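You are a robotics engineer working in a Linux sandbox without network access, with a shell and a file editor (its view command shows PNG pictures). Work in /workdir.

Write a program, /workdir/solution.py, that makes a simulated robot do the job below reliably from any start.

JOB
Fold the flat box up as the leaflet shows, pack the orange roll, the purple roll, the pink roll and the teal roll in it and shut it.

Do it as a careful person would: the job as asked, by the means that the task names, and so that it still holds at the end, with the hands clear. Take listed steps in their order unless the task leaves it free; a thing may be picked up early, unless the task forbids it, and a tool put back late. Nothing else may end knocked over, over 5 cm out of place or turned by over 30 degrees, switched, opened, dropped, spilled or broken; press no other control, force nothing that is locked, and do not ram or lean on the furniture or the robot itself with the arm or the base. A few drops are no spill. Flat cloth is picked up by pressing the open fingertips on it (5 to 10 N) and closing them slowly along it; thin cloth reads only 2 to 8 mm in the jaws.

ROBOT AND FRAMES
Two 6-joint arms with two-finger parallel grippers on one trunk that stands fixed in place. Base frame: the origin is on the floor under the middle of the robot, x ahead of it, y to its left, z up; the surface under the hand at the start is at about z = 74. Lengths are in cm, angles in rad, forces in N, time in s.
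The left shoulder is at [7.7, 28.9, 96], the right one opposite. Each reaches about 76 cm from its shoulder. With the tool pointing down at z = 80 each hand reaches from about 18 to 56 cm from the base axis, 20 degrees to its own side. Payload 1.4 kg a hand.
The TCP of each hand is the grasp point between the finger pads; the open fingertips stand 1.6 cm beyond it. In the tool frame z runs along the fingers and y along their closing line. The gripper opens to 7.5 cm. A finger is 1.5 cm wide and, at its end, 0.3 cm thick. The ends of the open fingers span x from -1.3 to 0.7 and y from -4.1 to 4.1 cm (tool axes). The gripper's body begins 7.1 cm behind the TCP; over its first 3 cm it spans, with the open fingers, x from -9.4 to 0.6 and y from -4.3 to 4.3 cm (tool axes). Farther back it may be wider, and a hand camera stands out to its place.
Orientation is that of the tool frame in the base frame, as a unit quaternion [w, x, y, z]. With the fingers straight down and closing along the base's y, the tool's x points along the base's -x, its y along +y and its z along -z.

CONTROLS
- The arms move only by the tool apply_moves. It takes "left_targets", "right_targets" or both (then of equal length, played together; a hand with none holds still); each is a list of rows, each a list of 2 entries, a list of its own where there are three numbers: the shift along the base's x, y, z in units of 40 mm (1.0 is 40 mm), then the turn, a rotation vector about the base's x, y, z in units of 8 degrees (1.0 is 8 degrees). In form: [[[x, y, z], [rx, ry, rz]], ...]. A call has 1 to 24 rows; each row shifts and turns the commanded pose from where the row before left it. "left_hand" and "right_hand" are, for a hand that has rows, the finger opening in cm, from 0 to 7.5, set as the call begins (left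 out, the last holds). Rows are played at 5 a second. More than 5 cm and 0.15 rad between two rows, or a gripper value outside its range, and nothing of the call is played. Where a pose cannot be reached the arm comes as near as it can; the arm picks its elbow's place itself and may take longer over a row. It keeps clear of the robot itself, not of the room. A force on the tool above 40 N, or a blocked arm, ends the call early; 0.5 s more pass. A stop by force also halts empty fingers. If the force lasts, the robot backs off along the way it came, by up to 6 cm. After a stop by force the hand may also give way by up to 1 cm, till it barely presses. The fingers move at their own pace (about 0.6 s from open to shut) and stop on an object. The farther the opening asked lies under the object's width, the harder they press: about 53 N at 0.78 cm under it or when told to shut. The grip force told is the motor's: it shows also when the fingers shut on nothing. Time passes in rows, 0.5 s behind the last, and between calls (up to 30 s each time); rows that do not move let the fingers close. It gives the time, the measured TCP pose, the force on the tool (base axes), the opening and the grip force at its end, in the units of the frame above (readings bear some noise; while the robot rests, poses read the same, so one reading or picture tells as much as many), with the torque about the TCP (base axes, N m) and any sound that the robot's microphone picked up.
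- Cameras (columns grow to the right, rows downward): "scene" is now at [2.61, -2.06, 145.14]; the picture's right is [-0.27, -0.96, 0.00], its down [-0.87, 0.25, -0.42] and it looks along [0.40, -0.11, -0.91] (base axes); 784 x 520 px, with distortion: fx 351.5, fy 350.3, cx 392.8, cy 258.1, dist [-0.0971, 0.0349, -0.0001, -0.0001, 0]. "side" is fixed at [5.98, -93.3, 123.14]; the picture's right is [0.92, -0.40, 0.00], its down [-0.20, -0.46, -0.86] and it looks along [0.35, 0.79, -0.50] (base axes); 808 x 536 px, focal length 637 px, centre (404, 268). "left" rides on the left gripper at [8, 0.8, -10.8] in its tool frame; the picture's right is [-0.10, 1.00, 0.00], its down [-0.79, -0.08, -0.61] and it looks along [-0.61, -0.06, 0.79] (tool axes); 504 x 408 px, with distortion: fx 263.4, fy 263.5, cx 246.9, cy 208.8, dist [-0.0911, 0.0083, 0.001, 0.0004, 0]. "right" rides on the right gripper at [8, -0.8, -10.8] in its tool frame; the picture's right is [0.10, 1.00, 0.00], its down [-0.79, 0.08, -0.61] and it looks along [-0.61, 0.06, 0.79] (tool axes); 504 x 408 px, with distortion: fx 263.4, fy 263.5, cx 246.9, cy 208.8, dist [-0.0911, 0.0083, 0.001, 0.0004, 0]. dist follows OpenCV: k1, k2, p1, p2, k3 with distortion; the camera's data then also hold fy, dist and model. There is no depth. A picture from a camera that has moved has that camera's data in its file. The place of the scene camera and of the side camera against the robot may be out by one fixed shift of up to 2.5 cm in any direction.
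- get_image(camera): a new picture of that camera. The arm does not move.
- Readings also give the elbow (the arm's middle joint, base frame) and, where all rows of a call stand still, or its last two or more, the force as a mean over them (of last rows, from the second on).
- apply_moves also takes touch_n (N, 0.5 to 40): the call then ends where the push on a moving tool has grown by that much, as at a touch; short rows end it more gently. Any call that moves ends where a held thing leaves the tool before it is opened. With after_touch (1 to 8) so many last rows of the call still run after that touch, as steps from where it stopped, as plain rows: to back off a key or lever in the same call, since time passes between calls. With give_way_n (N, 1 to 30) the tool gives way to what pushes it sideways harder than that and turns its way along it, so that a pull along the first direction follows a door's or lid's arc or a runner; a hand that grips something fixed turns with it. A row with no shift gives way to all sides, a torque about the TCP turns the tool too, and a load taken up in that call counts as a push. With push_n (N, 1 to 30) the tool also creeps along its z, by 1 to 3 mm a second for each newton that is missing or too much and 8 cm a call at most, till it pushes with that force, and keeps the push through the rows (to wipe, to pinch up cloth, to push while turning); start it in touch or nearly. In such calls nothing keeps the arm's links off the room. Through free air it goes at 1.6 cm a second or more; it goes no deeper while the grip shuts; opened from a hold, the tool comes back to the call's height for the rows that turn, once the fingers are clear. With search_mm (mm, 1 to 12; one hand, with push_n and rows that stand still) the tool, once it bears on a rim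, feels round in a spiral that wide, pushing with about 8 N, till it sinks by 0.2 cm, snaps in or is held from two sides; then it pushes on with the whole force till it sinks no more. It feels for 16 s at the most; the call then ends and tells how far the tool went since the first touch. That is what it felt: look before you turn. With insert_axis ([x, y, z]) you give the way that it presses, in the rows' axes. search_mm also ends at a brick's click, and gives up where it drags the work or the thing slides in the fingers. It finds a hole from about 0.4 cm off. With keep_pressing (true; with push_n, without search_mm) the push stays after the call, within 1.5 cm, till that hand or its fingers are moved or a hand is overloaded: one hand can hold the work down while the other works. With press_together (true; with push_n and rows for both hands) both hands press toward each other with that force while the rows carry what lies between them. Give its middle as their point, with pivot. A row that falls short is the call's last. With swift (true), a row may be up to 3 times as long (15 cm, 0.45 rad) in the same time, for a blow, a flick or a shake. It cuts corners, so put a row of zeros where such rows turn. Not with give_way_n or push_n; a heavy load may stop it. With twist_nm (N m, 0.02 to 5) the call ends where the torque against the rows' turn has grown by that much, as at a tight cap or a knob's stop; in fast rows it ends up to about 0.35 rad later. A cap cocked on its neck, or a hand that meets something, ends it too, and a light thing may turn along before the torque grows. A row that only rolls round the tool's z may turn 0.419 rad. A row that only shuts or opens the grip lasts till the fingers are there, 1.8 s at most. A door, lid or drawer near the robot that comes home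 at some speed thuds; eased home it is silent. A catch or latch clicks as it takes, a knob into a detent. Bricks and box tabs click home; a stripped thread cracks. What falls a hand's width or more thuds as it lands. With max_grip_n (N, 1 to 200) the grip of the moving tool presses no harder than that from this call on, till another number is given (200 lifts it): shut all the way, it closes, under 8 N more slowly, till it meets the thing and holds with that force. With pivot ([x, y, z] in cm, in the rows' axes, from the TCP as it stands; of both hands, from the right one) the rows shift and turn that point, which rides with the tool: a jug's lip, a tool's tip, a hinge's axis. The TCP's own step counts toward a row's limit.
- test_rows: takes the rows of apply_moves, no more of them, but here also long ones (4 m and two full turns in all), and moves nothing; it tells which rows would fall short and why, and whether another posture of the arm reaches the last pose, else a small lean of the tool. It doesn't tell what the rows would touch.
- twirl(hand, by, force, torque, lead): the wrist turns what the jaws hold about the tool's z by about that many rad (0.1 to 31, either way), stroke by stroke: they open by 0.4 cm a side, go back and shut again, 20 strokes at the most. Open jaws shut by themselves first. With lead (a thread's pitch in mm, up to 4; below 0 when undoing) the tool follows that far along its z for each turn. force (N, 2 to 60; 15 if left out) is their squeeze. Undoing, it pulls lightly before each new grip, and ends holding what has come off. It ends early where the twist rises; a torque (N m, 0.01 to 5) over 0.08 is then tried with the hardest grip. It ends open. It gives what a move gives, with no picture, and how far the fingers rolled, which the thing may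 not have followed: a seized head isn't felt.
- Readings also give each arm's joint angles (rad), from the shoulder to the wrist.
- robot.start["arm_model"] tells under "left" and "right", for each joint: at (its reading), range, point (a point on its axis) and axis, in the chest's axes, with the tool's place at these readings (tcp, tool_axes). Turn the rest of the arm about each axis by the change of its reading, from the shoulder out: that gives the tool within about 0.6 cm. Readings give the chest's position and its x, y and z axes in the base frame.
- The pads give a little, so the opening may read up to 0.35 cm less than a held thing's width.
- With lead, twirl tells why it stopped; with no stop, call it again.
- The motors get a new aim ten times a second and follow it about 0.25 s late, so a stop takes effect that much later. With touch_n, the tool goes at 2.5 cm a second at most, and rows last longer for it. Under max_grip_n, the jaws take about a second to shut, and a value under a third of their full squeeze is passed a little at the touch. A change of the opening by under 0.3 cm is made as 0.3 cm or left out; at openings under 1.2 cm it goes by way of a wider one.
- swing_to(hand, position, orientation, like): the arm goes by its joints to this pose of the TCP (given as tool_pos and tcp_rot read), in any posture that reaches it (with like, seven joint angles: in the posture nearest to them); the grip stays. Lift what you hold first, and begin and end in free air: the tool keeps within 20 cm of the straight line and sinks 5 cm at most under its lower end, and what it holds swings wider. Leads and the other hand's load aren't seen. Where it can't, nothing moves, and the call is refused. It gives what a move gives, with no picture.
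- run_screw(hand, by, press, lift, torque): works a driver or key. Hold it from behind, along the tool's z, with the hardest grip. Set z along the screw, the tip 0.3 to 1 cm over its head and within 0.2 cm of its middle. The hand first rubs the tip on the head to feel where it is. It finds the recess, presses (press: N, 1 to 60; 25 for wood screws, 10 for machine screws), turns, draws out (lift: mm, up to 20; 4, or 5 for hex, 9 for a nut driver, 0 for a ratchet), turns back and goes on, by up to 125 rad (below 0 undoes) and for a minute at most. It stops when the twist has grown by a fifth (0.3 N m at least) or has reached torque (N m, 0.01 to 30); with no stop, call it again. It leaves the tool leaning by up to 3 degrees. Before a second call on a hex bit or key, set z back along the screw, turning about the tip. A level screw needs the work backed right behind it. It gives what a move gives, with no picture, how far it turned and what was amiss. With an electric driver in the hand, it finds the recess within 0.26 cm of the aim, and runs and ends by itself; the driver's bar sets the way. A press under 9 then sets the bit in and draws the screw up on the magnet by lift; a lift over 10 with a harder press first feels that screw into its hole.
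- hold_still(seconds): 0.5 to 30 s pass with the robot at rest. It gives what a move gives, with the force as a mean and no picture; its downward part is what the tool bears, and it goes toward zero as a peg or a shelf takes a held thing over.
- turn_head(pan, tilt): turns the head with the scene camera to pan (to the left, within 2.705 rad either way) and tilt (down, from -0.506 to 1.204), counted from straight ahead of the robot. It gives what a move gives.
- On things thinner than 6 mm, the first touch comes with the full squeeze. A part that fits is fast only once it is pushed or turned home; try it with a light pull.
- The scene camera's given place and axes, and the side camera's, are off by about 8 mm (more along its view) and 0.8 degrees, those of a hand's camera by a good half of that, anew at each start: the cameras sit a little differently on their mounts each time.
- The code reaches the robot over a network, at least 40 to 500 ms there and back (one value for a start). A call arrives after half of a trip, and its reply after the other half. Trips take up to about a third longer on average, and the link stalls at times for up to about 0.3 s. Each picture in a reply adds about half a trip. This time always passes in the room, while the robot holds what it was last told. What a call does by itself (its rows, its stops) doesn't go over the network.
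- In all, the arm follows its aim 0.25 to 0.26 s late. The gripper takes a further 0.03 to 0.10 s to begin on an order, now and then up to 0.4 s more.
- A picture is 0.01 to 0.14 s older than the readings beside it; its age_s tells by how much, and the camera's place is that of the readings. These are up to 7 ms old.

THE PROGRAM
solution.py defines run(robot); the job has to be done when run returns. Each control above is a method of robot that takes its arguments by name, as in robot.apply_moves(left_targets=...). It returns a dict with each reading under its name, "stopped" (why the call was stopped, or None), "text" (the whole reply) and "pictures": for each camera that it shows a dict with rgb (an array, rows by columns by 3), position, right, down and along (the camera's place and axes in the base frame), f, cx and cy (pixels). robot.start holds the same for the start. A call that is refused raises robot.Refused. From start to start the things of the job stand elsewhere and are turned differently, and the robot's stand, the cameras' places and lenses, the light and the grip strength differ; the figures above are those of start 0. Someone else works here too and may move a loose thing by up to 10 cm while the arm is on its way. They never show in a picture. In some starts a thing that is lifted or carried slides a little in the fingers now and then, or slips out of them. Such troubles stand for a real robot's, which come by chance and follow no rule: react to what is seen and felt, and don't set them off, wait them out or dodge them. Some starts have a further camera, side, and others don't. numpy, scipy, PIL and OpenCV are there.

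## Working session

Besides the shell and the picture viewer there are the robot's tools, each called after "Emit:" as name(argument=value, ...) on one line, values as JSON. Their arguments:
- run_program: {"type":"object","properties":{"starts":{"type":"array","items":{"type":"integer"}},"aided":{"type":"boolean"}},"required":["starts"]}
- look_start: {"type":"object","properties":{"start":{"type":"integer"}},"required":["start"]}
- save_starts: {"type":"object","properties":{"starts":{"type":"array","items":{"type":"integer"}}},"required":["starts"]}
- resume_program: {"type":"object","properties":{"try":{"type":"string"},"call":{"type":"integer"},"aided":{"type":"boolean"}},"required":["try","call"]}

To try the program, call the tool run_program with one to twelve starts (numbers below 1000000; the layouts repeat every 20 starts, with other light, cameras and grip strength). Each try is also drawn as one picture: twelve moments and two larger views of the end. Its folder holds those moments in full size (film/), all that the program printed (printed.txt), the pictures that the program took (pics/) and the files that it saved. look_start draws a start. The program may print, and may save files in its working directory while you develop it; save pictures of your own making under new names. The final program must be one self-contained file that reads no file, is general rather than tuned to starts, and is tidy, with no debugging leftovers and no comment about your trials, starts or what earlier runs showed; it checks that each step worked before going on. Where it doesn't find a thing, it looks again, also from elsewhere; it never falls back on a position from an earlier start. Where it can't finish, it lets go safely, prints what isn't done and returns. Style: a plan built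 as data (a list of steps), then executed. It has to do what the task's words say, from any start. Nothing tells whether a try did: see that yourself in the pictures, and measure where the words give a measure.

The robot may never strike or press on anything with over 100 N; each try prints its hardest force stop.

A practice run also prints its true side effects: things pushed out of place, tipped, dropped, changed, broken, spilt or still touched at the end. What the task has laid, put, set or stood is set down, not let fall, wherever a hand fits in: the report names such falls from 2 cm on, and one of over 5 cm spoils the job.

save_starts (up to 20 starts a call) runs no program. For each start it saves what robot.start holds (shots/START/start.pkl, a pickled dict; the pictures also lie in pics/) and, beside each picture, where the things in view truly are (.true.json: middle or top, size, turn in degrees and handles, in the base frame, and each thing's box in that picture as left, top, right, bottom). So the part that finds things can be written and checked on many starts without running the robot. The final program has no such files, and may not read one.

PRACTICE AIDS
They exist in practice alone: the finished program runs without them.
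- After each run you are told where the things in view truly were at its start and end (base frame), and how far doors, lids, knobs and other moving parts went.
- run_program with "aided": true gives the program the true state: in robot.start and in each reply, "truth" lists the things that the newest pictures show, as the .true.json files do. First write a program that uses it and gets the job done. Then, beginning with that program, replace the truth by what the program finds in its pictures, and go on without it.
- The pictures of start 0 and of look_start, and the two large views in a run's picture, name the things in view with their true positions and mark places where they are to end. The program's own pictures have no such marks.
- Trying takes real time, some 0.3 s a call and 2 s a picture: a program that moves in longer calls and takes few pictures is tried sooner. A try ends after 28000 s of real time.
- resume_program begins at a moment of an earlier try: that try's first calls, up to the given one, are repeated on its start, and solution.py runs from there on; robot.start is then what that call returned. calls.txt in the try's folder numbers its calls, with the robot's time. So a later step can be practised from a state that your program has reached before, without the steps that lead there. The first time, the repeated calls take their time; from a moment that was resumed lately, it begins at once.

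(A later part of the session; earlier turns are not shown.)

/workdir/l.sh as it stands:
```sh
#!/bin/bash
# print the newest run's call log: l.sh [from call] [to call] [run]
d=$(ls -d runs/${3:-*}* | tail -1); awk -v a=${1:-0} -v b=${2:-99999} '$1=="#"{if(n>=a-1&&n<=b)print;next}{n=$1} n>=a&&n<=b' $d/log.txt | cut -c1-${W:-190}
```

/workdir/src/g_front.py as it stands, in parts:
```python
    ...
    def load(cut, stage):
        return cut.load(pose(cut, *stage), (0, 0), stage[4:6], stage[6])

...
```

```bash
cd /workdir && cat src/e_roll.py src/g_front.py
```

```text
# ---------------------------------------------------------------- folding a panel off the table

STICKS, SLIDES = 36, 62  # slants between a panel and a pad: below one its edge sticks, above the other it slides
PRESS, INWARD = 22, 2    # how the thumb bears on the card, N
CREASE_YIELD = 1.25      # N cm for each cm of crease
CREASE_LENGTH = {name: 3.5 if "ear" in name else 15 if "wing" in name else 14.4 if name == "flap" else 16 for name in NAMES}
WIDTH = {"far side": 3.92, "near side": 3.92, "front wall": 3.89, "wall top": .68, "inner wall": 3.71,
         "back wall": 3.92, "lid": 16.27, "flap": 3.1, "far wing": 3.1, "near wing": 3.1}


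def springs_back_to(angle):
    return np.maximum(.6 * (angle - 13), 0)


def crease_torque(name, angle, rest):
    return CREASE_YIELD * CREASE_LENGTH[name] * np.clip((angle - rest) / (15 + rest / 1.5), -1, 1)


def heading(degrees):
    return vec(cos(degrees), sin(degrees))


def cross(a, b):
    return a[0] * b[1] - a[1] * b[0]


class Section:
    """A hand in a cut across a chain of panels. Points are (out, up) from the first crease, which lies on the table."""

    def __init__(self, robot, arm, chain, along, lean, flip):
        self.robot, self.arm, self.chain = robot, arm, chain
        self.along, self.lean, self.flip = along, lean, flip
        self.widths = np.array([WIDTH[name] for name in chain])
        self.aim()

    def aim(self):
        middle, self.axis = self.robot.box.crease(self.chain[0])
        self.axis = unit(self.axis * [1, 1, 0])
        self.middle, self.out = middle + self.axis * self.along, np.cross(UP, self.axis)
        self.rests = np.array([self.robot.box.angles[name] for name in self.chain])

    def point(self, out, up):
        return self.middle + self.out * out + UP * up

    def pose(self, point, roll, side=0, back=0):
        """The hand with its fingertips' line through point, which lies side cm outward of the jaws' middle."""
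        R = tool(self.out, roll, self.lean, self.flip)
        corner = .55 * np.sign(self.lean * self.flip)
        return placed(self.point(*(point + back * heading(roll + 90))), R, (corner, self.flip * side, TIP))

    def thumbed(self, roll, opening, thumb, back=0):
        return self.pose(thumb, roll, -opening / 2, back)

    def load(self, pose, point, force, twist=0):
        """A force (out, up) at a point, and a torque that folds."""
        return wrench(self.out * force[0] + UP * force[1], self.point(*point) - pose[0]) + np.r_[0, 0, 0, self.axis * twist]

    def bent(self, total):
        """The creases' angles where they share alike in raising the last panel to this angle."""
        return self.rests + (total - self.rests.sum()) / len(self.chain)

    def corners(self, angles):
        slopes = np.cumsum(angles)
        return np.cumsum(np.c_[np.r_[0, self.widths * cos(slopes)], np.r_[0, self.widths * sin(slopes)]], 0)

    def edge(self, angles):
        """The outer rim of the last panel's edge."""
        return self.corners(angles)[-1] + HALF * heading(sum(angles) - 90)

    def grip(self, total, inset, depth, steepest=90):
        """The roll, the opening and the thumb's place that hold the panel at an angle; None if there are none.

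        The thumb stands inset from the crease. The edge sticks depth up the other pad until the panel slants
        enough to let it slide.
        """
        roll, way, deep = 0, heading(total), .38 * self.widths.sum()

        def roll_for(depth):
            roll = np.degrees(np.arctan2(*edge[::-1]) - np.arcsin(min(1, depth / np.linalg.norm(edge))))
            return roll if total - roll < 90 else np.degrees(np.arctan2(*(edge - depth * way)[::-1]))

        for _ in range(2):
            thumb = vec(-inset, HALF + .28 * sin(np.clip(roll, 0, steepest)))
            edge = self.edge(self.bent(total)) - thumb
            roll = roll_for(np.interp(total - roll_for(depth), (SLIDES, SLIDES + 25), (depth, deep)))
        locked, roll = roll > steepest > total - SLIDES, min(roll, steepest)
        opening = edge @ heading(roll) if total - roll < 90 else cross(edge, way) / sin(total - roll)
        return None if locked or opening < 1.3 or edge @ heading(roll) < .45 else (roll, opening, thumb)

    def pinch(self, angles, roll, depth, back=0):
        """With the edge depth up the outer pad and the inner fingertip on the panel: the pose and the opening."""
        slant = min(sum(angles) - roll, 90)
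        opening = (depth * cos(slant) + 2 * HALF) / sin(slant)
        return self.pose(self.edge(angles), roll, opening / 2, back - depth), opening

    def bending(self, pose, angles, press):
        """The load that bends the creases while it keeps the first one on the table."""
        return self.load(pose, (0, 0), (0, -press), crease_torque(self.chain[0], angles[0], self.rests[0]))

    def room(self, poses, opening, press=5, also=()):
        """For each pose how well the arm takes it; negative if it does not."""
        q = self.arm.joints(np.array([p for p, _ in poses]), np.array([R for _, R in poses]))
        touching = [PANELS[self.chain[0]][0]] + family(self.chain[0]) + list(also)
        return np.minimum(self.arm.margin(q) * 10 - .5, self.robot.clearance(self.arm, q, opening, None, touching, False, press) - .3)


def sections(robot, chain, alongs=(0, -1.5, 1.5, -3, 3), leans=(0, -10, 10, -20, 20)):
    return [Section(robot, arm, chain, along, lean, flip)
            for arm in robot.arms.values() for along in alongs for lean in leans for flip in (1, -1)]


def first_grip(cut):
    """How far behind the crease the thumb can stand, and how far up the other pad the edge then lies."""
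    width, rest = cut.widths.sum(), cut.rests.sum()
    depth = np.clip(cut.edge(cut.rests)[1], 0, (.38 if rest < 50 else .6) * width)
    return next(d for d in np.arange(width + 1.5 - .6 * (rest < 50), 0, -.05) if cut.grip(rest, d, depth)[1] < 6.6), depth


def best_section(robot, chain):
    """The hand and its place that fold a chain best, and a rating that is negative if none does."""
    cuts = sections(robot, chain)
    inset, depth = first_grip(cuts[0])
    first, opening, thumb = cuts[0].grip(cuts[0].rests.sum(), inset, depth)
    rolls = np.r_[first, np.arange(38, first, -5.)[::-1]]

    def rate(cut):
        poses = [cut.thumbed(first, opening, thumb, 7)] + [cut.thumbed(roll, opening, thumb) for roll in rolls]
        rooms = np.minimum.accumulate(cut.room(poses, WIDE, PRESS))[1:]
        cut.steepest, room = rolls[rooms > 0].max(initial=0), rooms[rolls >= 20][0]
        leaning = abs(cut.lean) / (45 if depth > .6 else 4)
        return room if room < 0 else max(.01, min(room, 1.5) + cut.steepest / 12 - leaning - abs(cut.along) / 20)

    return max(((rate(cut), cut) for cut in cuts), key=lambda pair: pair[0])


def plant_thumb(robot, chain):
    """Press one finger on the card behind a crease, with the other just outside the panel's edge."""
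    rating, cut = best_section(robot, chain)
    if rating < 0:
        raise Failed(f"no way to fold the {chain[-1]}")
    arm, (inset, depth) = cut.arm, first_grip(cut)
    roll, opening, thumb = cut.grip(cut.rests.sum(), inset, depth)
    roll -= 1.5
    note("thumb", chain, arm.name, cut.along, cut.lean, cut.flip, cut.steepest, f"rest {cut.rests.sum():.0f} inset {inset:.1f} depth {depth:.1f}")
    robot.make_way(arm, [cut.thumbed(roll, opening, thumb, 7), cut.thumbed(cut.steepest, opening, thumb)])
    robot.travel(arm, cut.thumbed(roll, opening, thumb, 7), WIDE)
    robot.look(arm.name)
    cut.aim()
    robot.move(arm, cut.thumbed(roll, opening + .2, thumb, 1.2), step=1, wait=1)
    robot.settle(arm, .25)
    cut.middle += UP * robot.land(arm, cut.thumbed(roll, opening + .2, thumb))
    down = cut.thumbed(roll, opening, thumb)
    robot.move(arm, down, load=cut.load(down, thumb, (0, -2)), grip=opening - .2, squeeze=20, wait=3)
    for share in (.5, 1):
        robot.move(arm, load=cut.load(down, thumb, (0, -PRESS * share)), wait=3)
    return cut, inset, depth


def lift_thumb(robot, cut, inset, roll, reached):
    thumb = vec(-inset, 2 * HALF)
    back = cut.thumbed(np.clip(roll, 12, 25), WIDE, thumb)
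    robot.move(cut.arm, back, swing=7, load=cut.load(back, thumb, (0, -.6 * PRESS)), grip=WIDE, wait=2)
    robot.move(cut.arm, load=cut.load(back, thumb, (0, -1)), wait=3)
    robot.rise(cut.arm)
    robot.box = robot.box.folded(dict(zip(cut.chain, np.maximum(cut.rests, springs_back_to(cut.bent(reached))))))


def fold(robot, chain):
    """Start a flat panel's fold: with the thumb planted, the other finger carries its edge up by friction."""
    cut, inset, depth = plant_thumb(robot, chain)
    arm, reached, waits = cut.arm, cut.rests.sum(), 0
    roll, opening, thumb = cut.grip(reached, inset, depth)
    robot.move(arm, load=cut.load(arm.pose(arm.goal), thumb, (-INWARD, -PRESS)), grip=0, squeeze=10, wait=3)
    trace(f"total {reached:.0f} roll {roll:.0f} opening {opening:.2f} wider {arm.opening + .25 - opening:.2f} inset {inset:.2f}")
    inset += np.clip(arm.opening + .25 - opening, -.8, .3)
    while waits < 3 and inset > .2:
        total = next((t for t in reached + vec(10, 7, 4) if t < 70 and cut.grip(t, inset, depth, cut.steepest)), None)
        if total is None:
            break
        roll, opening, thumb = cut.grip(total, inset, depth, cut.steepest)
        goal = cut.thumbed(roll, opening, thumb)
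        try:
            robot.move(arm, goal, swing=4.5, load=cut.load(goal, thumb, (-INWARD, -PRESS), 25))
        except Stopped:
            break
        wider = arm.opening + .25 - opening
        trace(f"total {total:.0f} roll {roll:.0f} opening {opening:.2f} wider {wider:.2f} inset {inset:.2f}")
        if wider < -.7:
            break
        if wider < 0:
            inset += wider / cos(roll)
            cut.middle += cut.out * wider / cos(roll)
        reached, waits = (reached, waits + 1) if wider > .4 else (total, 0)
    lift_thumb(robot, cut, inset, roll, reached)


def flatten(robot, chain, most):
    """Push a steep panel over to the angle most: with the thumb planted, the other fingertip pushes its face."""
    cut, inset, depth = plant_thumb(robot, chain)
    arm, reached, roll = cut.arm, cut.rests.sum(), 0
    for total in np.linspace(reached, most, 8)[1:]:
        grip = cut.grip(total, inset, depth, cut.steepest)
        if not grip:
            break
        roll, opening, thumb = grip
        goal = cut.thumbed(roll, opening, thumb)
        try:
            robot.move(arm, goal, swing=4.5, grip=opening - .25, squeeze=20, load=cut.load(goal, thumb, (-INWARD, -PRESS), 10), wait=1)
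        except Stopped:
            break
        trace(f"total {total:.0f} roll {roll:.0f} opening {opening:.2f} wider {arm.opening + .25 - opening:.2f} inset {inset:.2f}")
        reached = total
    lift_thumb(robot, cut, inset, roll, reached)


def take_edge(robot, cut, roll, depth, closed, press):
    """Straddle a raised edge and shut the jaws on it, while the panel rises to the angles closed."""
    arm = cut.arm
    robot.travel(arm, cut.pinch(cut.rests, roll, depth, depth + 5)[0], 6)
    robot.look(arm.name)
    cut.aim()
    pose, opening = cut.pinch(cut.rests, roll, depth)
    robot.move(arm, cut.pinch(cut.rests, roll, depth, depth + 1)[0], step=1, grip=opening + 1.2, wait=1)
    robot.settle(arm, .25)
    if cut.edge(cut.rests)[1] - depth * cos(roll) < .4:
        cut.middle += UP * robot.land(arm, pose)
    else:
        robot.move(arm, pose, step=.4, wait=2)
    for share in (1 / 3, 2 / 3, 1):
        cut.middle += UP * .1
        angles = cut.rests + (closed - cut.rests) * share
        pose, opening = cut.pinch(angles, roll, depth)
        robot.move(arm, pose, load=cut.bending(pose, angles, press), grip=opening * (opening > 1.2), squeeze=200, step=.6, wait=2)


def steer(robot, cut, start, end, depth, press, wait=0):
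    """Bend a pinched panel's chain from one set of angles to another."""
    count = max(1, int(np.ceil(max(np.abs(np.cumsum(end - start)).max() / 20, np.linalg.norm(cut.edge(end) - cut.edge(start)) / 5))))
    for i in range(count):
        stages = [start + (end - start) * (i + share) / count for share in (.25, .5, .75, 1)]
        poses = [cut.pinch(angles, sum(angles) - 90, depth)[0] for angles in stages]
        robot.move(cut.arm, *poses, swing=9, step=3, load=cut.bending(poses[-1], stages[-1], press), wait=wait * (i == count - 1))
        cut.rests = np.maximum(cut.rests, springs_back_to(stages[-1]))


def curl(robot, chain, most=165):
    """Pinch a raised panel and turn it over, so that it springs back to a steep angle."""
    press, rolls = 5 * len(chain), np.arange(-25, most - 89, 5.)

    def depth_at(cut, roll):
        return min(2.2, (cut.edge(cut.rests)[1] + HALF) / cos(roll), (cut.widths[-1] - .6) * sin(cut.rests.sum() - roll))

    def rate(cut):
        turning = cut.room([cut.pinch(cut.bent(90 + roll), roll, 2)[0] for roll in rolls], 1)
        entering = cut.room([cut.pinch(cut.rests, roll, depth_at(cut, roll), back)[0] for roll in rolls[:6] for back in (0, 6)], 6)
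        starts = np.flatnonzero(np.minimum(turning[:6], entering.reshape(-1, 2).min(1)) > 0)
        if not len(starts):
            return -1
        first = starts[np.abs(rolls[starts] - np.clip(cut.rests.sum() - 40, -25, 0)).argmin()]
        cut.rolls = rolls[first], rolls[first + np.argmax(np.r_[turning[first:], -1] < 0) - 1]
        return cut.rolls[1] - .4 * max(cut.rolls[0] - cut.rests.sum() + 40, 0) - abs(cut.lean) / 6 - abs(cut.along) / 3

    cut = choose(sections(robot, chain, leans=range(-30, 31, 10)), rate, f"turn the {chain[-1]} over")
    arm, (first, last) = cut.arm, cut.rolls
    depth = depth_at(cut, first)
    note("curl", chain, arm.name, cut.along, cut.lean, cut.flip, cut.rolls, round(depth, 1))
    closed, over = cut.bent(90 + first), cut.bent(90 + last)
    robot.make_way(arm, [cut.pinch(cut.bent(90 + roll), roll, depth, back)[0] for roll in (first, last / 2, last) for back in (0, 7)])
    take_edge(robot, cut, first, depth, closed, press)
    steer(robot, cut, closed, over, depth, press, wait=2)
    eased = cut.bent(max(cut.rests.sum(), 90 + first))
    steer(robot, cut, over, eased, depth, 1, wait=1)
    robot.move(arm, grip=3, wait=3)
    robot.move(arm, cut.pinch(eased, sum(eased) - 90, depth, depth + 4)[0], step=1.2, grip=4)
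    robot.box = robot.box.folded(dict(zip(chain, cut.rests)))
    return cut


# ---------------------------------------------------------------- rolling the front wall over the ears

FRONT = ["front wall", "wall top", "inner wall"]

# The outer finger holds the front wall while the inner one comes over it. Each row: the wall's angle, how far up it
# the outer fingertip is, the hand's roll, its opening, and the force (out, up) and the torque that it exerts.
LIFTING = np.array([(85, 2.9, -58, WIDE, -4.5, 0, 20), (88, 2.7, -66, 6.6, -4, 0, 14), (89, 2.7, -66, 5.8, -4, 0, 14),
                    (90, 2.7, -66, 5.0, -4, 0, 14), (90, 2.7, -64, 4.3, -4, 0, 14)])
ROLLING = np.array([(90, 2.7, -52, 3.7, -3, -1, 12), (88, 2.7, -38, 3.4, -2, -3, 12), (86, 2.7, -26, 3.3, -1, -6, 12),
                    (85, 2.7, -16, 3.1, -1, -8, 12)])
PUSHING = np.array([(86, 2, -6, 2.9, -1, -push, 10) for push in (6, 9, 12, 15, 18, 21)])
CLOSING = np.array([(89, 1, 0, opening, 0, -3, 8) for opening in (2.9, 2.3, 1.8, 1.3)])


def hold_base(robot, arm, poses):
    """Press the base down with the other hand, out of the way of these poses."""
    holder = robot.other(arm)
    holds = (brace_pose(robot, holder, [(x, y) for x in (0, -3, 3)], joints_of(arm, poses), 20) for y in (0, -2, -4, -6))
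    brace(robot, holder, next((hold for hold in holds if hold is not None), None), 20, .15 * robot.box.R[:, 1])


def raise_front(robot):
    """Pinch the inner wall's lifted edge, crease the wall top by it, and then the front wall."""
    closed = vec(6, 47, 12)

    def depth(cut):
        return min(2.2, (cut.edge(cut.rests)[1] + HALF) / cos(25), (cut.widths[-1] - .6) * sin(cut.rests.sum() + 25))

    def pose(cut, angles, back=0):
        return cut.pinch(angles, angles.sum() - 90, depth(cut), back)[0]

    def curled(roll):
        return vec(9, roll + 71, 10)

    def rate(cut):
        rolls = np.arange(10, 31, 5)
        poses = [cut.pinch(cut.rests, -25, depth(cut), back)[0] for back in (6, 0)] + [pose(cut, vec(52, 48, 0))]
        cut.most = rolls[np.minimum.accumulate(cut.room(poses + [pose(cut, curled(roll)) for roll in rolls], 4, 0, NAMES))[3:] > 0].max(initial=0)
        return cut.most and cut.most + 40 * (cut.arm.name == "left") - abs(cut.lean) / 3 - abs(cut.along)

    cut = choose(sections(robot, FRONT, leans=range(-30, 31, 10)), rate, "raise the front wall")
    arm, deep, over, lifted_wall = cut.arm, depth(cut), curled(cut.most), vec(52, 48, 0)
    note("raise", arm.name, cut.along, cut.lean, cut.flip, cut.most, round(deep, 1))
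    hold_base(robot, arm, [pose(cut, closed, 7), pose(cut, over), pose(cut, lifted_wall), pose(cut, lifted_wall, 5)])
    take_edge(robot, cut, -25, deep, closed, 0)

    def bend(angles, force, twist):
        goal = cut.pinch(angles, angles.sum() - 90, deep)[0]
        if arm.margin(arm.joints(*goal)) > 0:
            robot.move(arm, goal, step=.5, swing=5, load=cut.load(goal, cut.corners(angles)[1], force, twist), wait=2)

    for angles in np.linspace(closed, over, 6):
        bend(angles, (-5, -1.5), 20)
    eased = vec(12, 60, 3)
    bend(eased, (0, 3), 5)
    for angles in np.linspace(eased, lifted_wall, 4)[1:]:
        bend(angles, 4.8 * heading(angles[0] + 90), 0)
    rests = np.maximum(cut.rests, springs_back_to(np.maximum(over, lifted_wall)))
    bend(rests, (0, 0), 0)
    robot.move(arm, grip=4, wait=3)
    robot.move(arm, cut.pinch(rests, rests.sum() - 90, deep, 5)[0], step=1.2)
    robot.box = robot.box.folded(dict(zip(FRONT, rests)))


def roll_front(robot):
    """Raise the front wall with one finger, turn the inner wall down with the other and squeeze the tabs home."""
    rest = robot.box.angles["front wall"]

    def pose(cut, angle, height, roll, opening, *_, back=0):
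        tip = height * heading(angle) + HALF * heading(angle - 90)
        corner = (WIDTH["front wall"] + .2) * heading(angle) + HALF * heading(angle - 90)
        tip = tip + heading(roll) * max(0, (corner - tip) @ heading(roll))
        return cut.pose(tip, roll, opening / 2, back)

    def load(cut, stage):
        return cut.load(pose(cut, *stage), (0, 0), stage[4:6], stage[6])

    start = vec(max(rest - 10, 10), 3.1, -45, WIDE, 0, 0, 0)
    stages = np.vstack([np.linspace(np.r_[rest, start[1:]], LIFTING[0], 4)[1:], LIFTING[1:]])
    stages[:3, 4:] = [(*(5.5 * heading(angle + 90) * (1, .5)), 20) for angle in stages[:3, 0]]

    def poses(cut):
        return [pose(cut, *start, back=6)] + [pose(cut, *stage) for stage in (start, *stages, *ROLLING, CLOSING[0], CLOSING[-1])]

    def rate(cut):
        room = cut.room(poses(cut), 5, 8, NAMES).min()
        return room if room < 0 else min(room, 1) + 3 * (cut.arm.name == "left") + 2 - abs(cut.lean) / 20 - abs(cut.along) / 5

    cut = choose(sections(robot, FRONT, leans=range(-30, 31, 10)), rate, "roll the front wall")
    arm = cut.arm
    note("roll", arm.name, cut.along, cut.lean, cut.flip)
    hold_base(robot, arm, poses(cut)[::3] + poses(cut)[-1:])
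    robot.travel(arm, poses(cut)[0], WIDE)
    robot.look(arm.name)
    cut.aim()
    robot.move(arm, poses(cut)[1], step=1, wait=1)
    robot.settle(arm, .25)
    more = np.zeros(7)

    def go(stage, tries=3, **options):
        for _ in range(tries):
            trace(stage, more[4:6])
            robot.move(arm, pose(cut, *stage), step=.5, swing=4, load=load(cut, stage + more), **{"grip": stage[3], "squeeze": 200, "wait": 1, **options})
            error = arm.tip_error() @ cut.out
            if abs(error) < .35 or stage[0] < 80:
                break
            more[[4, 6]] += np.clip(error, -1, 1) * vec(-1.5, 5)
        save(robot)
        if abs(error) > 1.5:
            raise Failed("the front wall slipped")
        return stage[1] + arm.tip_error()[2]

    for stage in stages:
        go(stage)
    for _ in range(3):
        for stage in ROLLING:
            go(stage)
        if any(go(stage, 1) < 2.1 for stage in PUSHING):
            break
        for stage in ROLLING[:0:-1]:
            go(stage, 1)
    else:
        raise Failed("the inner wall is stuck")
    for stage in CLOSING:
        go(stage, 2)
    save(robot, "caged")
    for squeeze in (25, 200):
        go(vec(90, 1, 0, .9, 0, -6, 8), 1, grip=0, squeeze=squeeze, wait=5)
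    robot.move(arm, wait=3)
    robot.move(arm, grip=3, wait=3)
    robot.rise(arm, 6)
    robot.box = robot.box.folded(dict.fromkeys(FRONT + ["far side", "near side", "far front ear", "near front ear"], 90))
```

View /workdir/runs/080_start18/film.png

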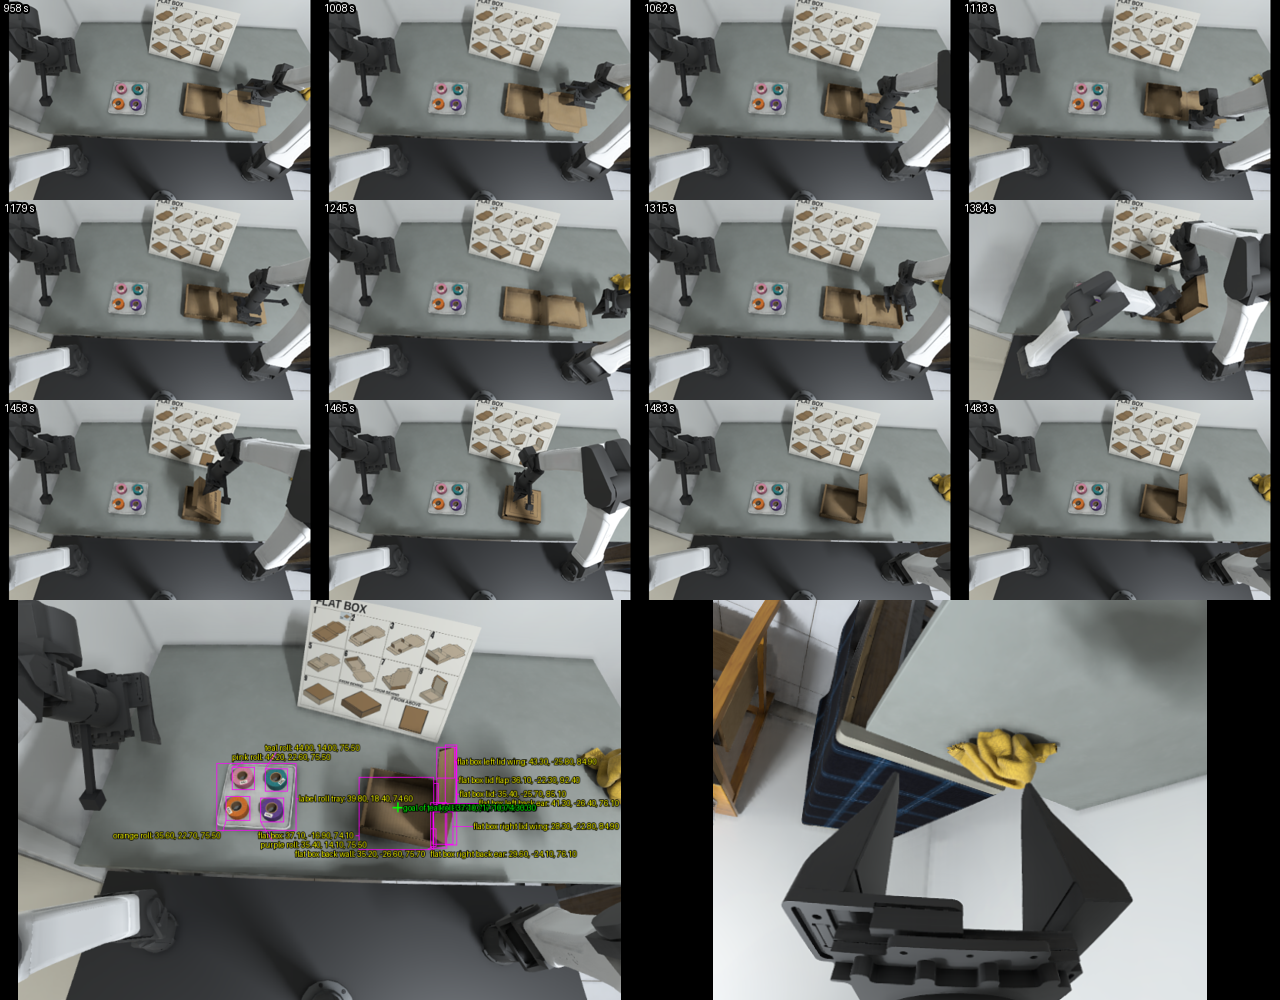

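```bash
cd /workdir && ./c.sh 925 945 080 | cut -c1-260; cat c.sh; cat devbot.py; cat mont.py
```

```text
925 let_go L5 e0.1,0.4,0.3 r0,0,0 F-1,0,-1 T2,-9,2 o0.0g41 |  
926 rise L5 e0.2,0.3,-0.1 r0,0,0 F0,-1,-3 T1,-5,1 o0.0g41 |  
927 travel L22 e0.3,0.4,0.3 r1,0,0 F2,0,2 T-2,-9,1 o7.4g0 | nbe90 bw91 
928 shut_lid R6 e-0.5,-0.1,-0.1 r-1,0,-1 F0,-1,3 T5,1,2 o0.0g45 | lid44 
929 shut_lid R6 e-0.5,-0.1,-0.1 r-1,0,-1 F0,0,3 T3,4,0 o0.0g45 | lid52 
930 shut_lid R6 e-0.5,0.0,-0.2 r-1,0,-1 F0,-1,2 T7,3,1 o0.0g46 | lid60 
931 shut_lid R6 e-0.5,0.0,-0.1 r-1,0,-1 F0,0,3 T2,4,3 o0.0g45 | lid68 
932 shut_lid R6 e-0.5,0.1,-0.2 r-1,0,-1 F0,-1,2 T4,3,-1 o0.0g46 | lid76 
933 shut_lid R6 e-0.5,0.1,-0.2 r-1,0,-1 F0,0,2 T1,3,4 o0.0g45 | lid84 
935 shut_lid R3 e-0.6,-0.5,-1.2 r-2,0,-1 F0,0,2 T5,6,2 o0.0g45 | lid88 B36.2,-18.2,-8.0 
936 shut_lid R3 e-0.8,-0.9,-2.0 r-4,0,-1 F0,0,4 T-1,5,3 o0.0g46 | lid92 B36.0,-18.5,-8.0 
937 shut_lid R3 e-0.7,-0.9,-1.9 r-4,0,-1 F0,-1,9 T5,-2,-1 o0.0g45 |  
938 shut_lid R3 e-0.6,-0.8,-1.7 r-4,0,-1 F1,-1,15 T9,-8,-2 o0.0g45 |  
939 shut_lid R5 e-0.8,-0.7,-1.9 r-3,1,-1 F0,-1,1 T0,-8,2 o0.0g46 |  
940 rise R14 e0.1,-0.3,-0.5 r-2,-2,-1 F0,-1,-1 T-1,-6,1 o0.0g45 | lid54 B37.1,-16.9,-11.0 
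941 travel R24 e6.9,5.9,-1.3 r6,1,11 F2,-1,2 T6,-1,-2 o7.4g0 d9/0.23/0.28 | fbe86 nbe86 bw51 
942 travel R8 e-0.3,-0.1,-0.1 r-1,0,-1 F2,-1,2 T6,-3,-5 o7.4g0 |  
#!/bin/bash
# compact log with the trace comment at the end of each line
./l.sh $1 $2 $3 | awk '/^#/{m=$0; gsub(/ +/," ",m); next}{print $0, m; m=""}' | sed -E 's/:[0-9]+ / /' | cut -c1-${W:-170}

# ======== dev harness
import pickle,glob,sys,traceback
np.set_printoptions(precision=2,suppress=True,linewidth=200)
TRUE={'left side':'far side','right side':'near side','left front ear':'far front ear','right front ear':'near front ear','left back ear':'far back ear','right back ear':'near back ear','left lid wing':'far wing','right lid wing':'near wing','lid flap':'flap'}
class Api:
    def __init__(s,r): s.r=r; s.start=r.start; s.T={}; s.n=0; s.t=r.start['time_s']; s.see(r.start); s.ex=None; s.keys=set()
    def see(s,o):
        s.fresh=set()
        for t in o.get('truth') or []:
            n=t['name'].replace('flat box ',''); n=TRUE.get(n,n); s.T[n]=t; s.fresh.add(n)
    def __getattr__(s,name):
        def f(**k):
            s.k=k; o=getattr(s.r,name)(**k); s.n+=1; s.see(o); s.t=o.get('time_s',s.t); s.o=o
            if o.get('stopped'): print('STOP',s.n,o['stopped'][:110])
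            ex=[l for l in o['text'].split('\n') if l.split(':')[0] not in o and l.strip()] if name=='apply_moves' else s.ex
            if ex and ex!=s.ex: print('TEXT',s.n,[l[:200] for l in ex[:3]])
            s.ex=ex
            for key in o:
                if key not in s.start and key not in('stopped','text','truth','heard','taken') and 'stop' not in key and 'mean' not in key and 'allow' not in key and (key not in s.keys or 'reach' in key): s.keys.add(key); print('KEY',s.n,key,str(o[key])[:200])
            if o.get('heard'): print('HEARD',s.n,o['heard'])
            return o
        return f
HIST={}
def save(r,tag=''):
    st=dict(arms={h:{k:v for k,v in a.__dict__.items()} for h,a in r.arms.items()},box=r.box and (r.box.place,r.box.angles),rest={k:v for k,v in r.__dict__.items() if k not in('api','arms','box','seen','bracing')},bracing=r.bracing and r.bracing.name,n=r.api.n,T=r.api.T)
    HIST[r.api.t]=pickle.dumps(st); pickle.dump(HIST,open('state.pkl','wb'))
    if tag: print(f'== {tag}: call {r.api.n}')
def boot(robot):
    if robot.start['time_s']==0: r=Robot(Api(robot))
    else:
        r=Robot.__new__(Robot); r.api=Api(robot); r.arms={h:Arm.__new__(Arm) for h in HANDS}
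        H=pickle.load(open(glob.glob(f'/workdir/runs/{RESUME}*/state.pkl')[0],'rb')); HIST.update({t:v for t,v in H.items() if t<=robot.start['time_s']+.7})
        st=pickle.loads(HIST[max(HIST)]); assert abs(max(HIST)-robot.start['time_s'])<1.5,(max(HIST),robot.start['time_s'])
        for h,a in st['arms'].items(): r.arms[h].__dict__.update({'unsure':False,**a})
        r.box=st['box'] and Box(*st['box']); r.__dict__.update(st['rest']); r.bracing=r.arms.get(st.get('bracing')); r.api.n=st['n']; r.api.T={**st['T'],**r.api.T}
    globals()["CUR"]=r; return r
def truebox(r):
    T=r.api.T; b=T['flat box']
    return Box([*b['centre'][:2],(b['yaw']+360)%360-180],{n:T[n]['now'] if n in T else 0. for n in NAMES[1:]})
def say(r,tag,arm=None,parts=(),extra=''):
    T=r.api.T; out=f'{r.api.n} {tag}:'
    if arm:
        p,R=arm.now; g=arm.pose(arm.goal)
        out+=f' dp{((p-g[0])@r.box.R).round(1)} dr{(np.degrees(rotation_vector(R@g[1].T))@r.box.R).round(0)} F{(arm.felt[:3]@r.box.R).round(0)} o{arm.opening:.2f} g{arm.squeeze:.0f}'
    out+=' | '+' '.join(f"{n}={T[n]['now']:.0f}{'' if n in r.api.fresh else '*'}/{r.box.angles[n]:.0f}" for n in parts if n in T)
    if 'flat box' in T: b=truebox(r); out+=f" B{b.place[:2]}{b.place[2]:.0f}/{r.box.place.round(1)}"
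    print(out,extra)
_bf=best_fit
def best_fit(view,box,prior,loose,ranges):
    if not globals().get('MOCK') and 'flat box' in CUR.api.T:
        d={k:v for k,v in view.__dict__.items() if k not in('brown','light')}
        pickle.dump((d,box.place,box.angles,prior,loose,ranges,truebox(CUR).angles,CUR.api.fresh),open(f'look_{CUR.api.n:03d}.pkl','wb'))
    return _bf(view,box,prior,loose,ranges)
SHORT={'far side':'fs','near side':'ns','far front ear':'ffe','near front ear':'nfe','far back ear':'fbe','near back ear':'nbe','front wall':'fw','wall top':'wt','inner wall':'iw','back wall':'bw','lid':'lid','far wing':'fwg','near wing':'nwg','flap':'flap'}
_take=Robot.take; LAST={}
def V(v,d=1): return ','.join(f'{x:.{d}f}'.replace('-0.0','0.0') if d else str(int(round(x))) for x in v)
def take(r,reply):
    _take(r,reply); api=r.api; fr=[f for f in traceback.extract_stack()[:-1] if f.name not in('play','move','<module>')][-1]
    out=f'{api.n} {fr.name}:{fr.lineno}'; B=r.box.R if r.box else np.eye(3)
    for h,a in r.arms.items():
        if h+'_targets' in api.k or api.k.get('hand')==h:
            p,R=a.now; g=a.pose(a.goal)
            out+=f' {h[0].upper()}{len(api.k.get(h+"_targets",[]))} e{V((p+TIP*R[:,2]-g[0]-TIP*g[1][:,2])@B)} r{V(np.degrees(rotation_vector(R@g[1].T))@B,0)} F{V(a.felt[:3]@B,0)} T{V(a.felt[3:]@B,0)} o{a.opening:.1f}g{a.squeeze:.0f}'
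            d=np.linalg.norm(a.told[0]-a.reading[0])
            if d>6: out+=f' d{d:.0f}/{np.linalg.norm(rotation_vector(a.told[1]@a.reading[1].T)):.2f}/{np.abs(a.joints(*a.told)-a.joints(*a.reading)).max():.2f}'
    ch=[n for n in SHORT if n in api.T and abs(api.T[n]['now']-LAST.get(n,0))>.9]; LAST.update({n:api.T[n]['now'] for n in ch})
    out+=' | '+' '.join(f'{SHORT[n]}{LAST[n]:.0f}' for n in ch)
    if 'flat box' in api.T:
        b=truebox(r).place
        if np.abs((b-LAST.get('b',0))*[1,1,.3]).max()>.25: out+=' B'+V(b); LAST['b']=b
    open('log.txt','a').write(out+'\n'); return reply
Robot.take=take
def note(*a): print(*a); print('#',*a,file=open('log.txt','a'))
def snap(r,fit,name=None):
    view,box=fit.view,fit.box
    s=1.3; im=cv2.resize(view.rgb[:,:,::-1],None,fx=s,fy=s); P,N,O=card_edges(view,box)
    if len(P):
        off,ok=edge_offsets(view,P,N,3)
        for u,o,k in zip(view.project(P),off,ok): cv2.circle(im,tuple(int(v) for v in (u+.5)*s),1,(0,255,0) if k and abs(o)<1.5 else (0,0,255),-1)
    cv2.imwrite(f'fit_{r.api.n:03d}{name or ""}.png',im)
def trace(*a): print('#',*a,file=open('log.txt','a'))
def probe(r,arm):
    "hand pose against the box, seen by its own camera"
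    if globals().get('MOCK'): return
    view=r.view(arm.name); box=r.box.folded(truebox(r).angles)
    fit=_bf(view,box,np.diag(vec(.8,.8,.5,.04,.04,.04)**2),{},{}); snap(r,fit)
    p,R=arm.now; Q=fit.view.R@view.R.T; p=fit.view.eye+Q@(p-view.eye); R=Q@R
    tips=[(p+R@vec(0,s*arm.opening/2,TIP)-box.origin)@box.R for s in (1,-1)]
    trace('probe tips',V(tips[0],2),V(tips[1],2),'z',V(R[:,2]@box.R,2),'shift',V(fit.change[:3]@box.R),V(np.degrees(fit.change[3:])@box.R),f'{fit.agree}/{fit.count}')
import cv2,numpy as np,glob,sys
# usage: mont.py glob [cols] [crop x0,y0,x1,y1|-] [scale] [idx list]
fs=sorted(glob.glob(sys.argv[1])); cols=int(sys.argv[2]) if len(sys.argv)>2 else 4
if len(sys.argv)>5: fs=eval('fs'+sys.argv[5]) if sys.argv[5][0]=='[' else [fs[int(i)] for i in sys.argv[5].split(',')]
ims=[]
for f in fs:
    im=cv2.imread(f)
    if len(sys.argv)>3 and sys.argv[3]!='-':
        x0,y0,x1,y1=map(int,sys.argv[3].split(','));im=im[y0:y1,x0:x1]
    s=float(sys.argv[4]) if len(sys.argv)>4 else 1
    im=cv2.resize(im,None,fx=s,fy=s,interpolation=cv2.INTER_CUBIC if s>=1 else cv2.INTER_AREA)
    cv2.putText(im,f.split('/')[-1][:-4],(3,14),0,.5,(0,255,255),1);ims.append(im)
H=max(i.shape[0] for i in ims);W=max(i.shape[1] for i in ims)
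ims=[cv2.copyMakeBorder(i,0,H-i.shape[0],0,W-i.shape[1],0) for i in ims]
ims+=[ims[0]*0]*(-len(ims)%cols)
cv2.imwrite('v/m.png',np.vstack([np.hstack(ims[k:k+cols]) for k in range(0,len(ims),cols)]))
```

View /workdir/runs/080_start18/film/09_1465s.png

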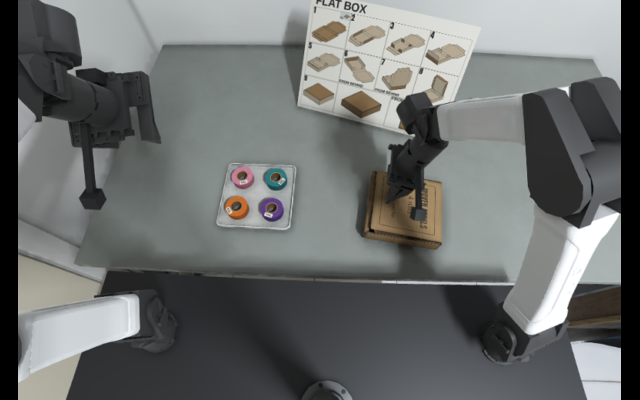

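```bash
cd /workdir && python3 -c "
import json,glob
f=sorted(glob.glob('shots/18/**/*scene*.true.json',recursive=True))[0]
for t in json.load(open(f)): print(json.dumps(t)[:420]) if isinstance(t,dict) else print(t)
" | cut -c1-450; ls v; ls start0/pics
```

```text
time_s
things
E_023_start18_left.pkl
E_023_start18_right.pkl
E_023_start9_left.pkl
E_023_start9_right.pkl
calfit.pkl
calfit2.pkl
m.png
m0.png
m1.png
000_left.json
000_left.png
000_right.json
000_right.png
000_scene.json
000_scene.png
000_side.json
000_side.png
```

```bash
cd /workdir && python3 -c "
import json,glob
f=sorted(glob.glob('shots/18/**/*scene*.true.json',recursive=True))[0]
for t in json.load(open(f))['things']: print(json.dumps(t)[:520])
" | cut -c1-520 | awk 'NR<=8 || /lid|back wall/'; ls runs/*/pics/*.png | wc -l; grep -l . runs/00[2-9]*/printed.txt | head
```

```text
{"name": "flat box", "centre": [39.5, -10.4, 74.1], "size": [16.3, 17.3, 0.3], "yaw": 173.0, "tilt": 0, "foot_top_z": [74.0, 74.3], "box": [410, 221, 505, 305]}
{"name": "orange roll", "centre": [35.6, 22.7, 75.5], "size": [5.4, 5.4, 2.2], "yaw": -141.0, "tilt": 0, "foot_top_z": [74.4, 76.6], "box": [269, 255, 301, 286]}
{"name": "flat box inside", "top": [39.4, -10.5, 74.3], "size": [13.6, 13.6], "yaw": 173.0}
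{"name": "purple roll", "centre": [35.4, 14.1, 75.5], "size": [5.4, 5.4, 2.2], "yaw": -106.0, "tilt": 0, "foot_top_z": [74.4, 76.6], "box": [315, 257, 345, 288]}
{"name": "pink roll", "centre": [44.2, 22.6, 75.5], "size": [5.4, 5.4, 2.2], "yaw": -71.0, "tilt": 0, "foot_top_z": [74.4, 76.6], "box": [278, 217, 307, 246]}
{"name": "teal roll", "centre": [44.0, 14.0, 75.5], "size": [5.4, 5.4, 2.2], "yaw": -36.0, "tilt": 0, "foot_top_z": [74.4, 76.6], "box": [321, 219, 350, 248]}
{"name": "flat box right side", "centre": [29.4, -9.2, 74.1], "moves": "turns", "axis": [0.11, 0.99, 0.0], "pivot": [31.4, -9.4, 74.1], "now": 0.0, "shut_open": [90.0, 0.0], "box": [409, 294, 495, 326]}
{"name": "flat box right front ear", "centre": [30.7, 1.5, 74.1], "handles": [[31.3, 3.2, 74.1]], "moves": "turns", "axis": [0.99, -0.11, 0.0], "pivot": [30.3, -0.9, 74.1], "now": 0.0, "shut_open": [90.0, 0.0], "box": [383, 291, 412, 312]}
{"name": "flat box back wall", "centre": [38.2, -20.9, 74.1], "moves": "turns", "axis": [-0.99, 0.11, 0.0], "pivot": [38.5, -19.0, 74.1], "now": -0.0, "shut_open": [90.0, 0.0], "box": [504, 262, 525, 309]}
{"name": "flat box right lid wing", "centre": [27.9, -30.2, 74.1], "handles": [[27.0, -30.9, 74.1]], "moves": "turns", "axis": [0.11, 0.99, 0.0], "pivot": [29.4, -30.1, 74.1], "now": 0.0, "shut_open": [90.0, 0.0], "box": [527, 307, 609, 334]}
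614
runs/002_start0/printed.txt
runs/003_start0/printed.txt
runs/004_start18/printed.txt
runs/005_start18/printed.txt
runs/006_start18/printed.txt
runs/007_start18/printed.txt
runs/008_start18/printed.txt
runs/009_start18/printed.txt
```

```bash
cd /workdir && python3 -c "
import cv2
im=cv2.imread('start0/pics/000_side.png'); print(im.shape)
"; ls runs/00*/pics | head -60
```

```text
(536, 808, 3)
runs/002_start0/pics:
000_left.json
000_left.png
000_right.json
000_right.png
000_scene.json
000_scene.png
000_side.json
000_side.png
003_right.json
003_right.png
006_right.json
006_right.png
008_right.json
008_right.png
011_right.json
011_right.png
013_right.json
013_right.png
016_right.json
016_right.png
018_right.json
018_right.png
021_right.json
021_right.png
023_right.json
023_right.png
026_scene.json
026_scene.png
027_side.json
027_side.png

runs/003_start0/pics:
000_left.json
000_left.png
000_right.json
000_right.png
000_scene.json
000_scene.png
000_side.json
000_side.png
005_right.json
005_right.png
008_right.json
008_right.png
010_right.json
010_right.png
013_right.json
013_right.png
015_right.json
015_right.png
017_right.json
017_right.png
020_right.json
020_right.png
022_right.json
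022_right.png
025_right.json
025_right.png
```

```bash
cd /workdir && python3 mont.py 'runs/002_start0/pics/0*_right.png' 5 - 0.5 && cp v/m.png v/m0.png
```

```text
(no output)
```

View /workdir/v/m0.png

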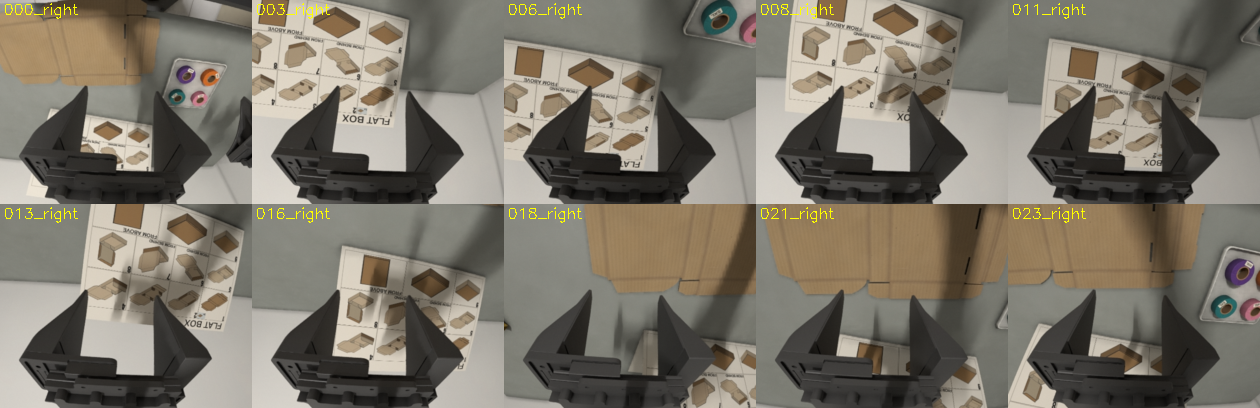

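```bash
cd /workdir && python3 -c "
import cv2,numpy as np
a=cv2.imread('runs/002_start0/pics/013_right.png')[0:250,150:500]
b=cv2.imread('runs/002_start0/pics/008_right.png')[0:220,50:400]
a=cv2.resize(cv2.rotate(a,cv2.ROTATE_180),None,fx=2.2,fy=2.2,interpolation=cv2.INTER_CUBIC)
b=cv2.resize(cv2.rotate(b,cv2.ROTATE_180),None,fx=2.2,fy=2.2,interpolation=cv2.INTER_CUBIC)
cv2.imwrite('v/m.png',np.vstack([a,b]))"
```

```text
(no output)
```

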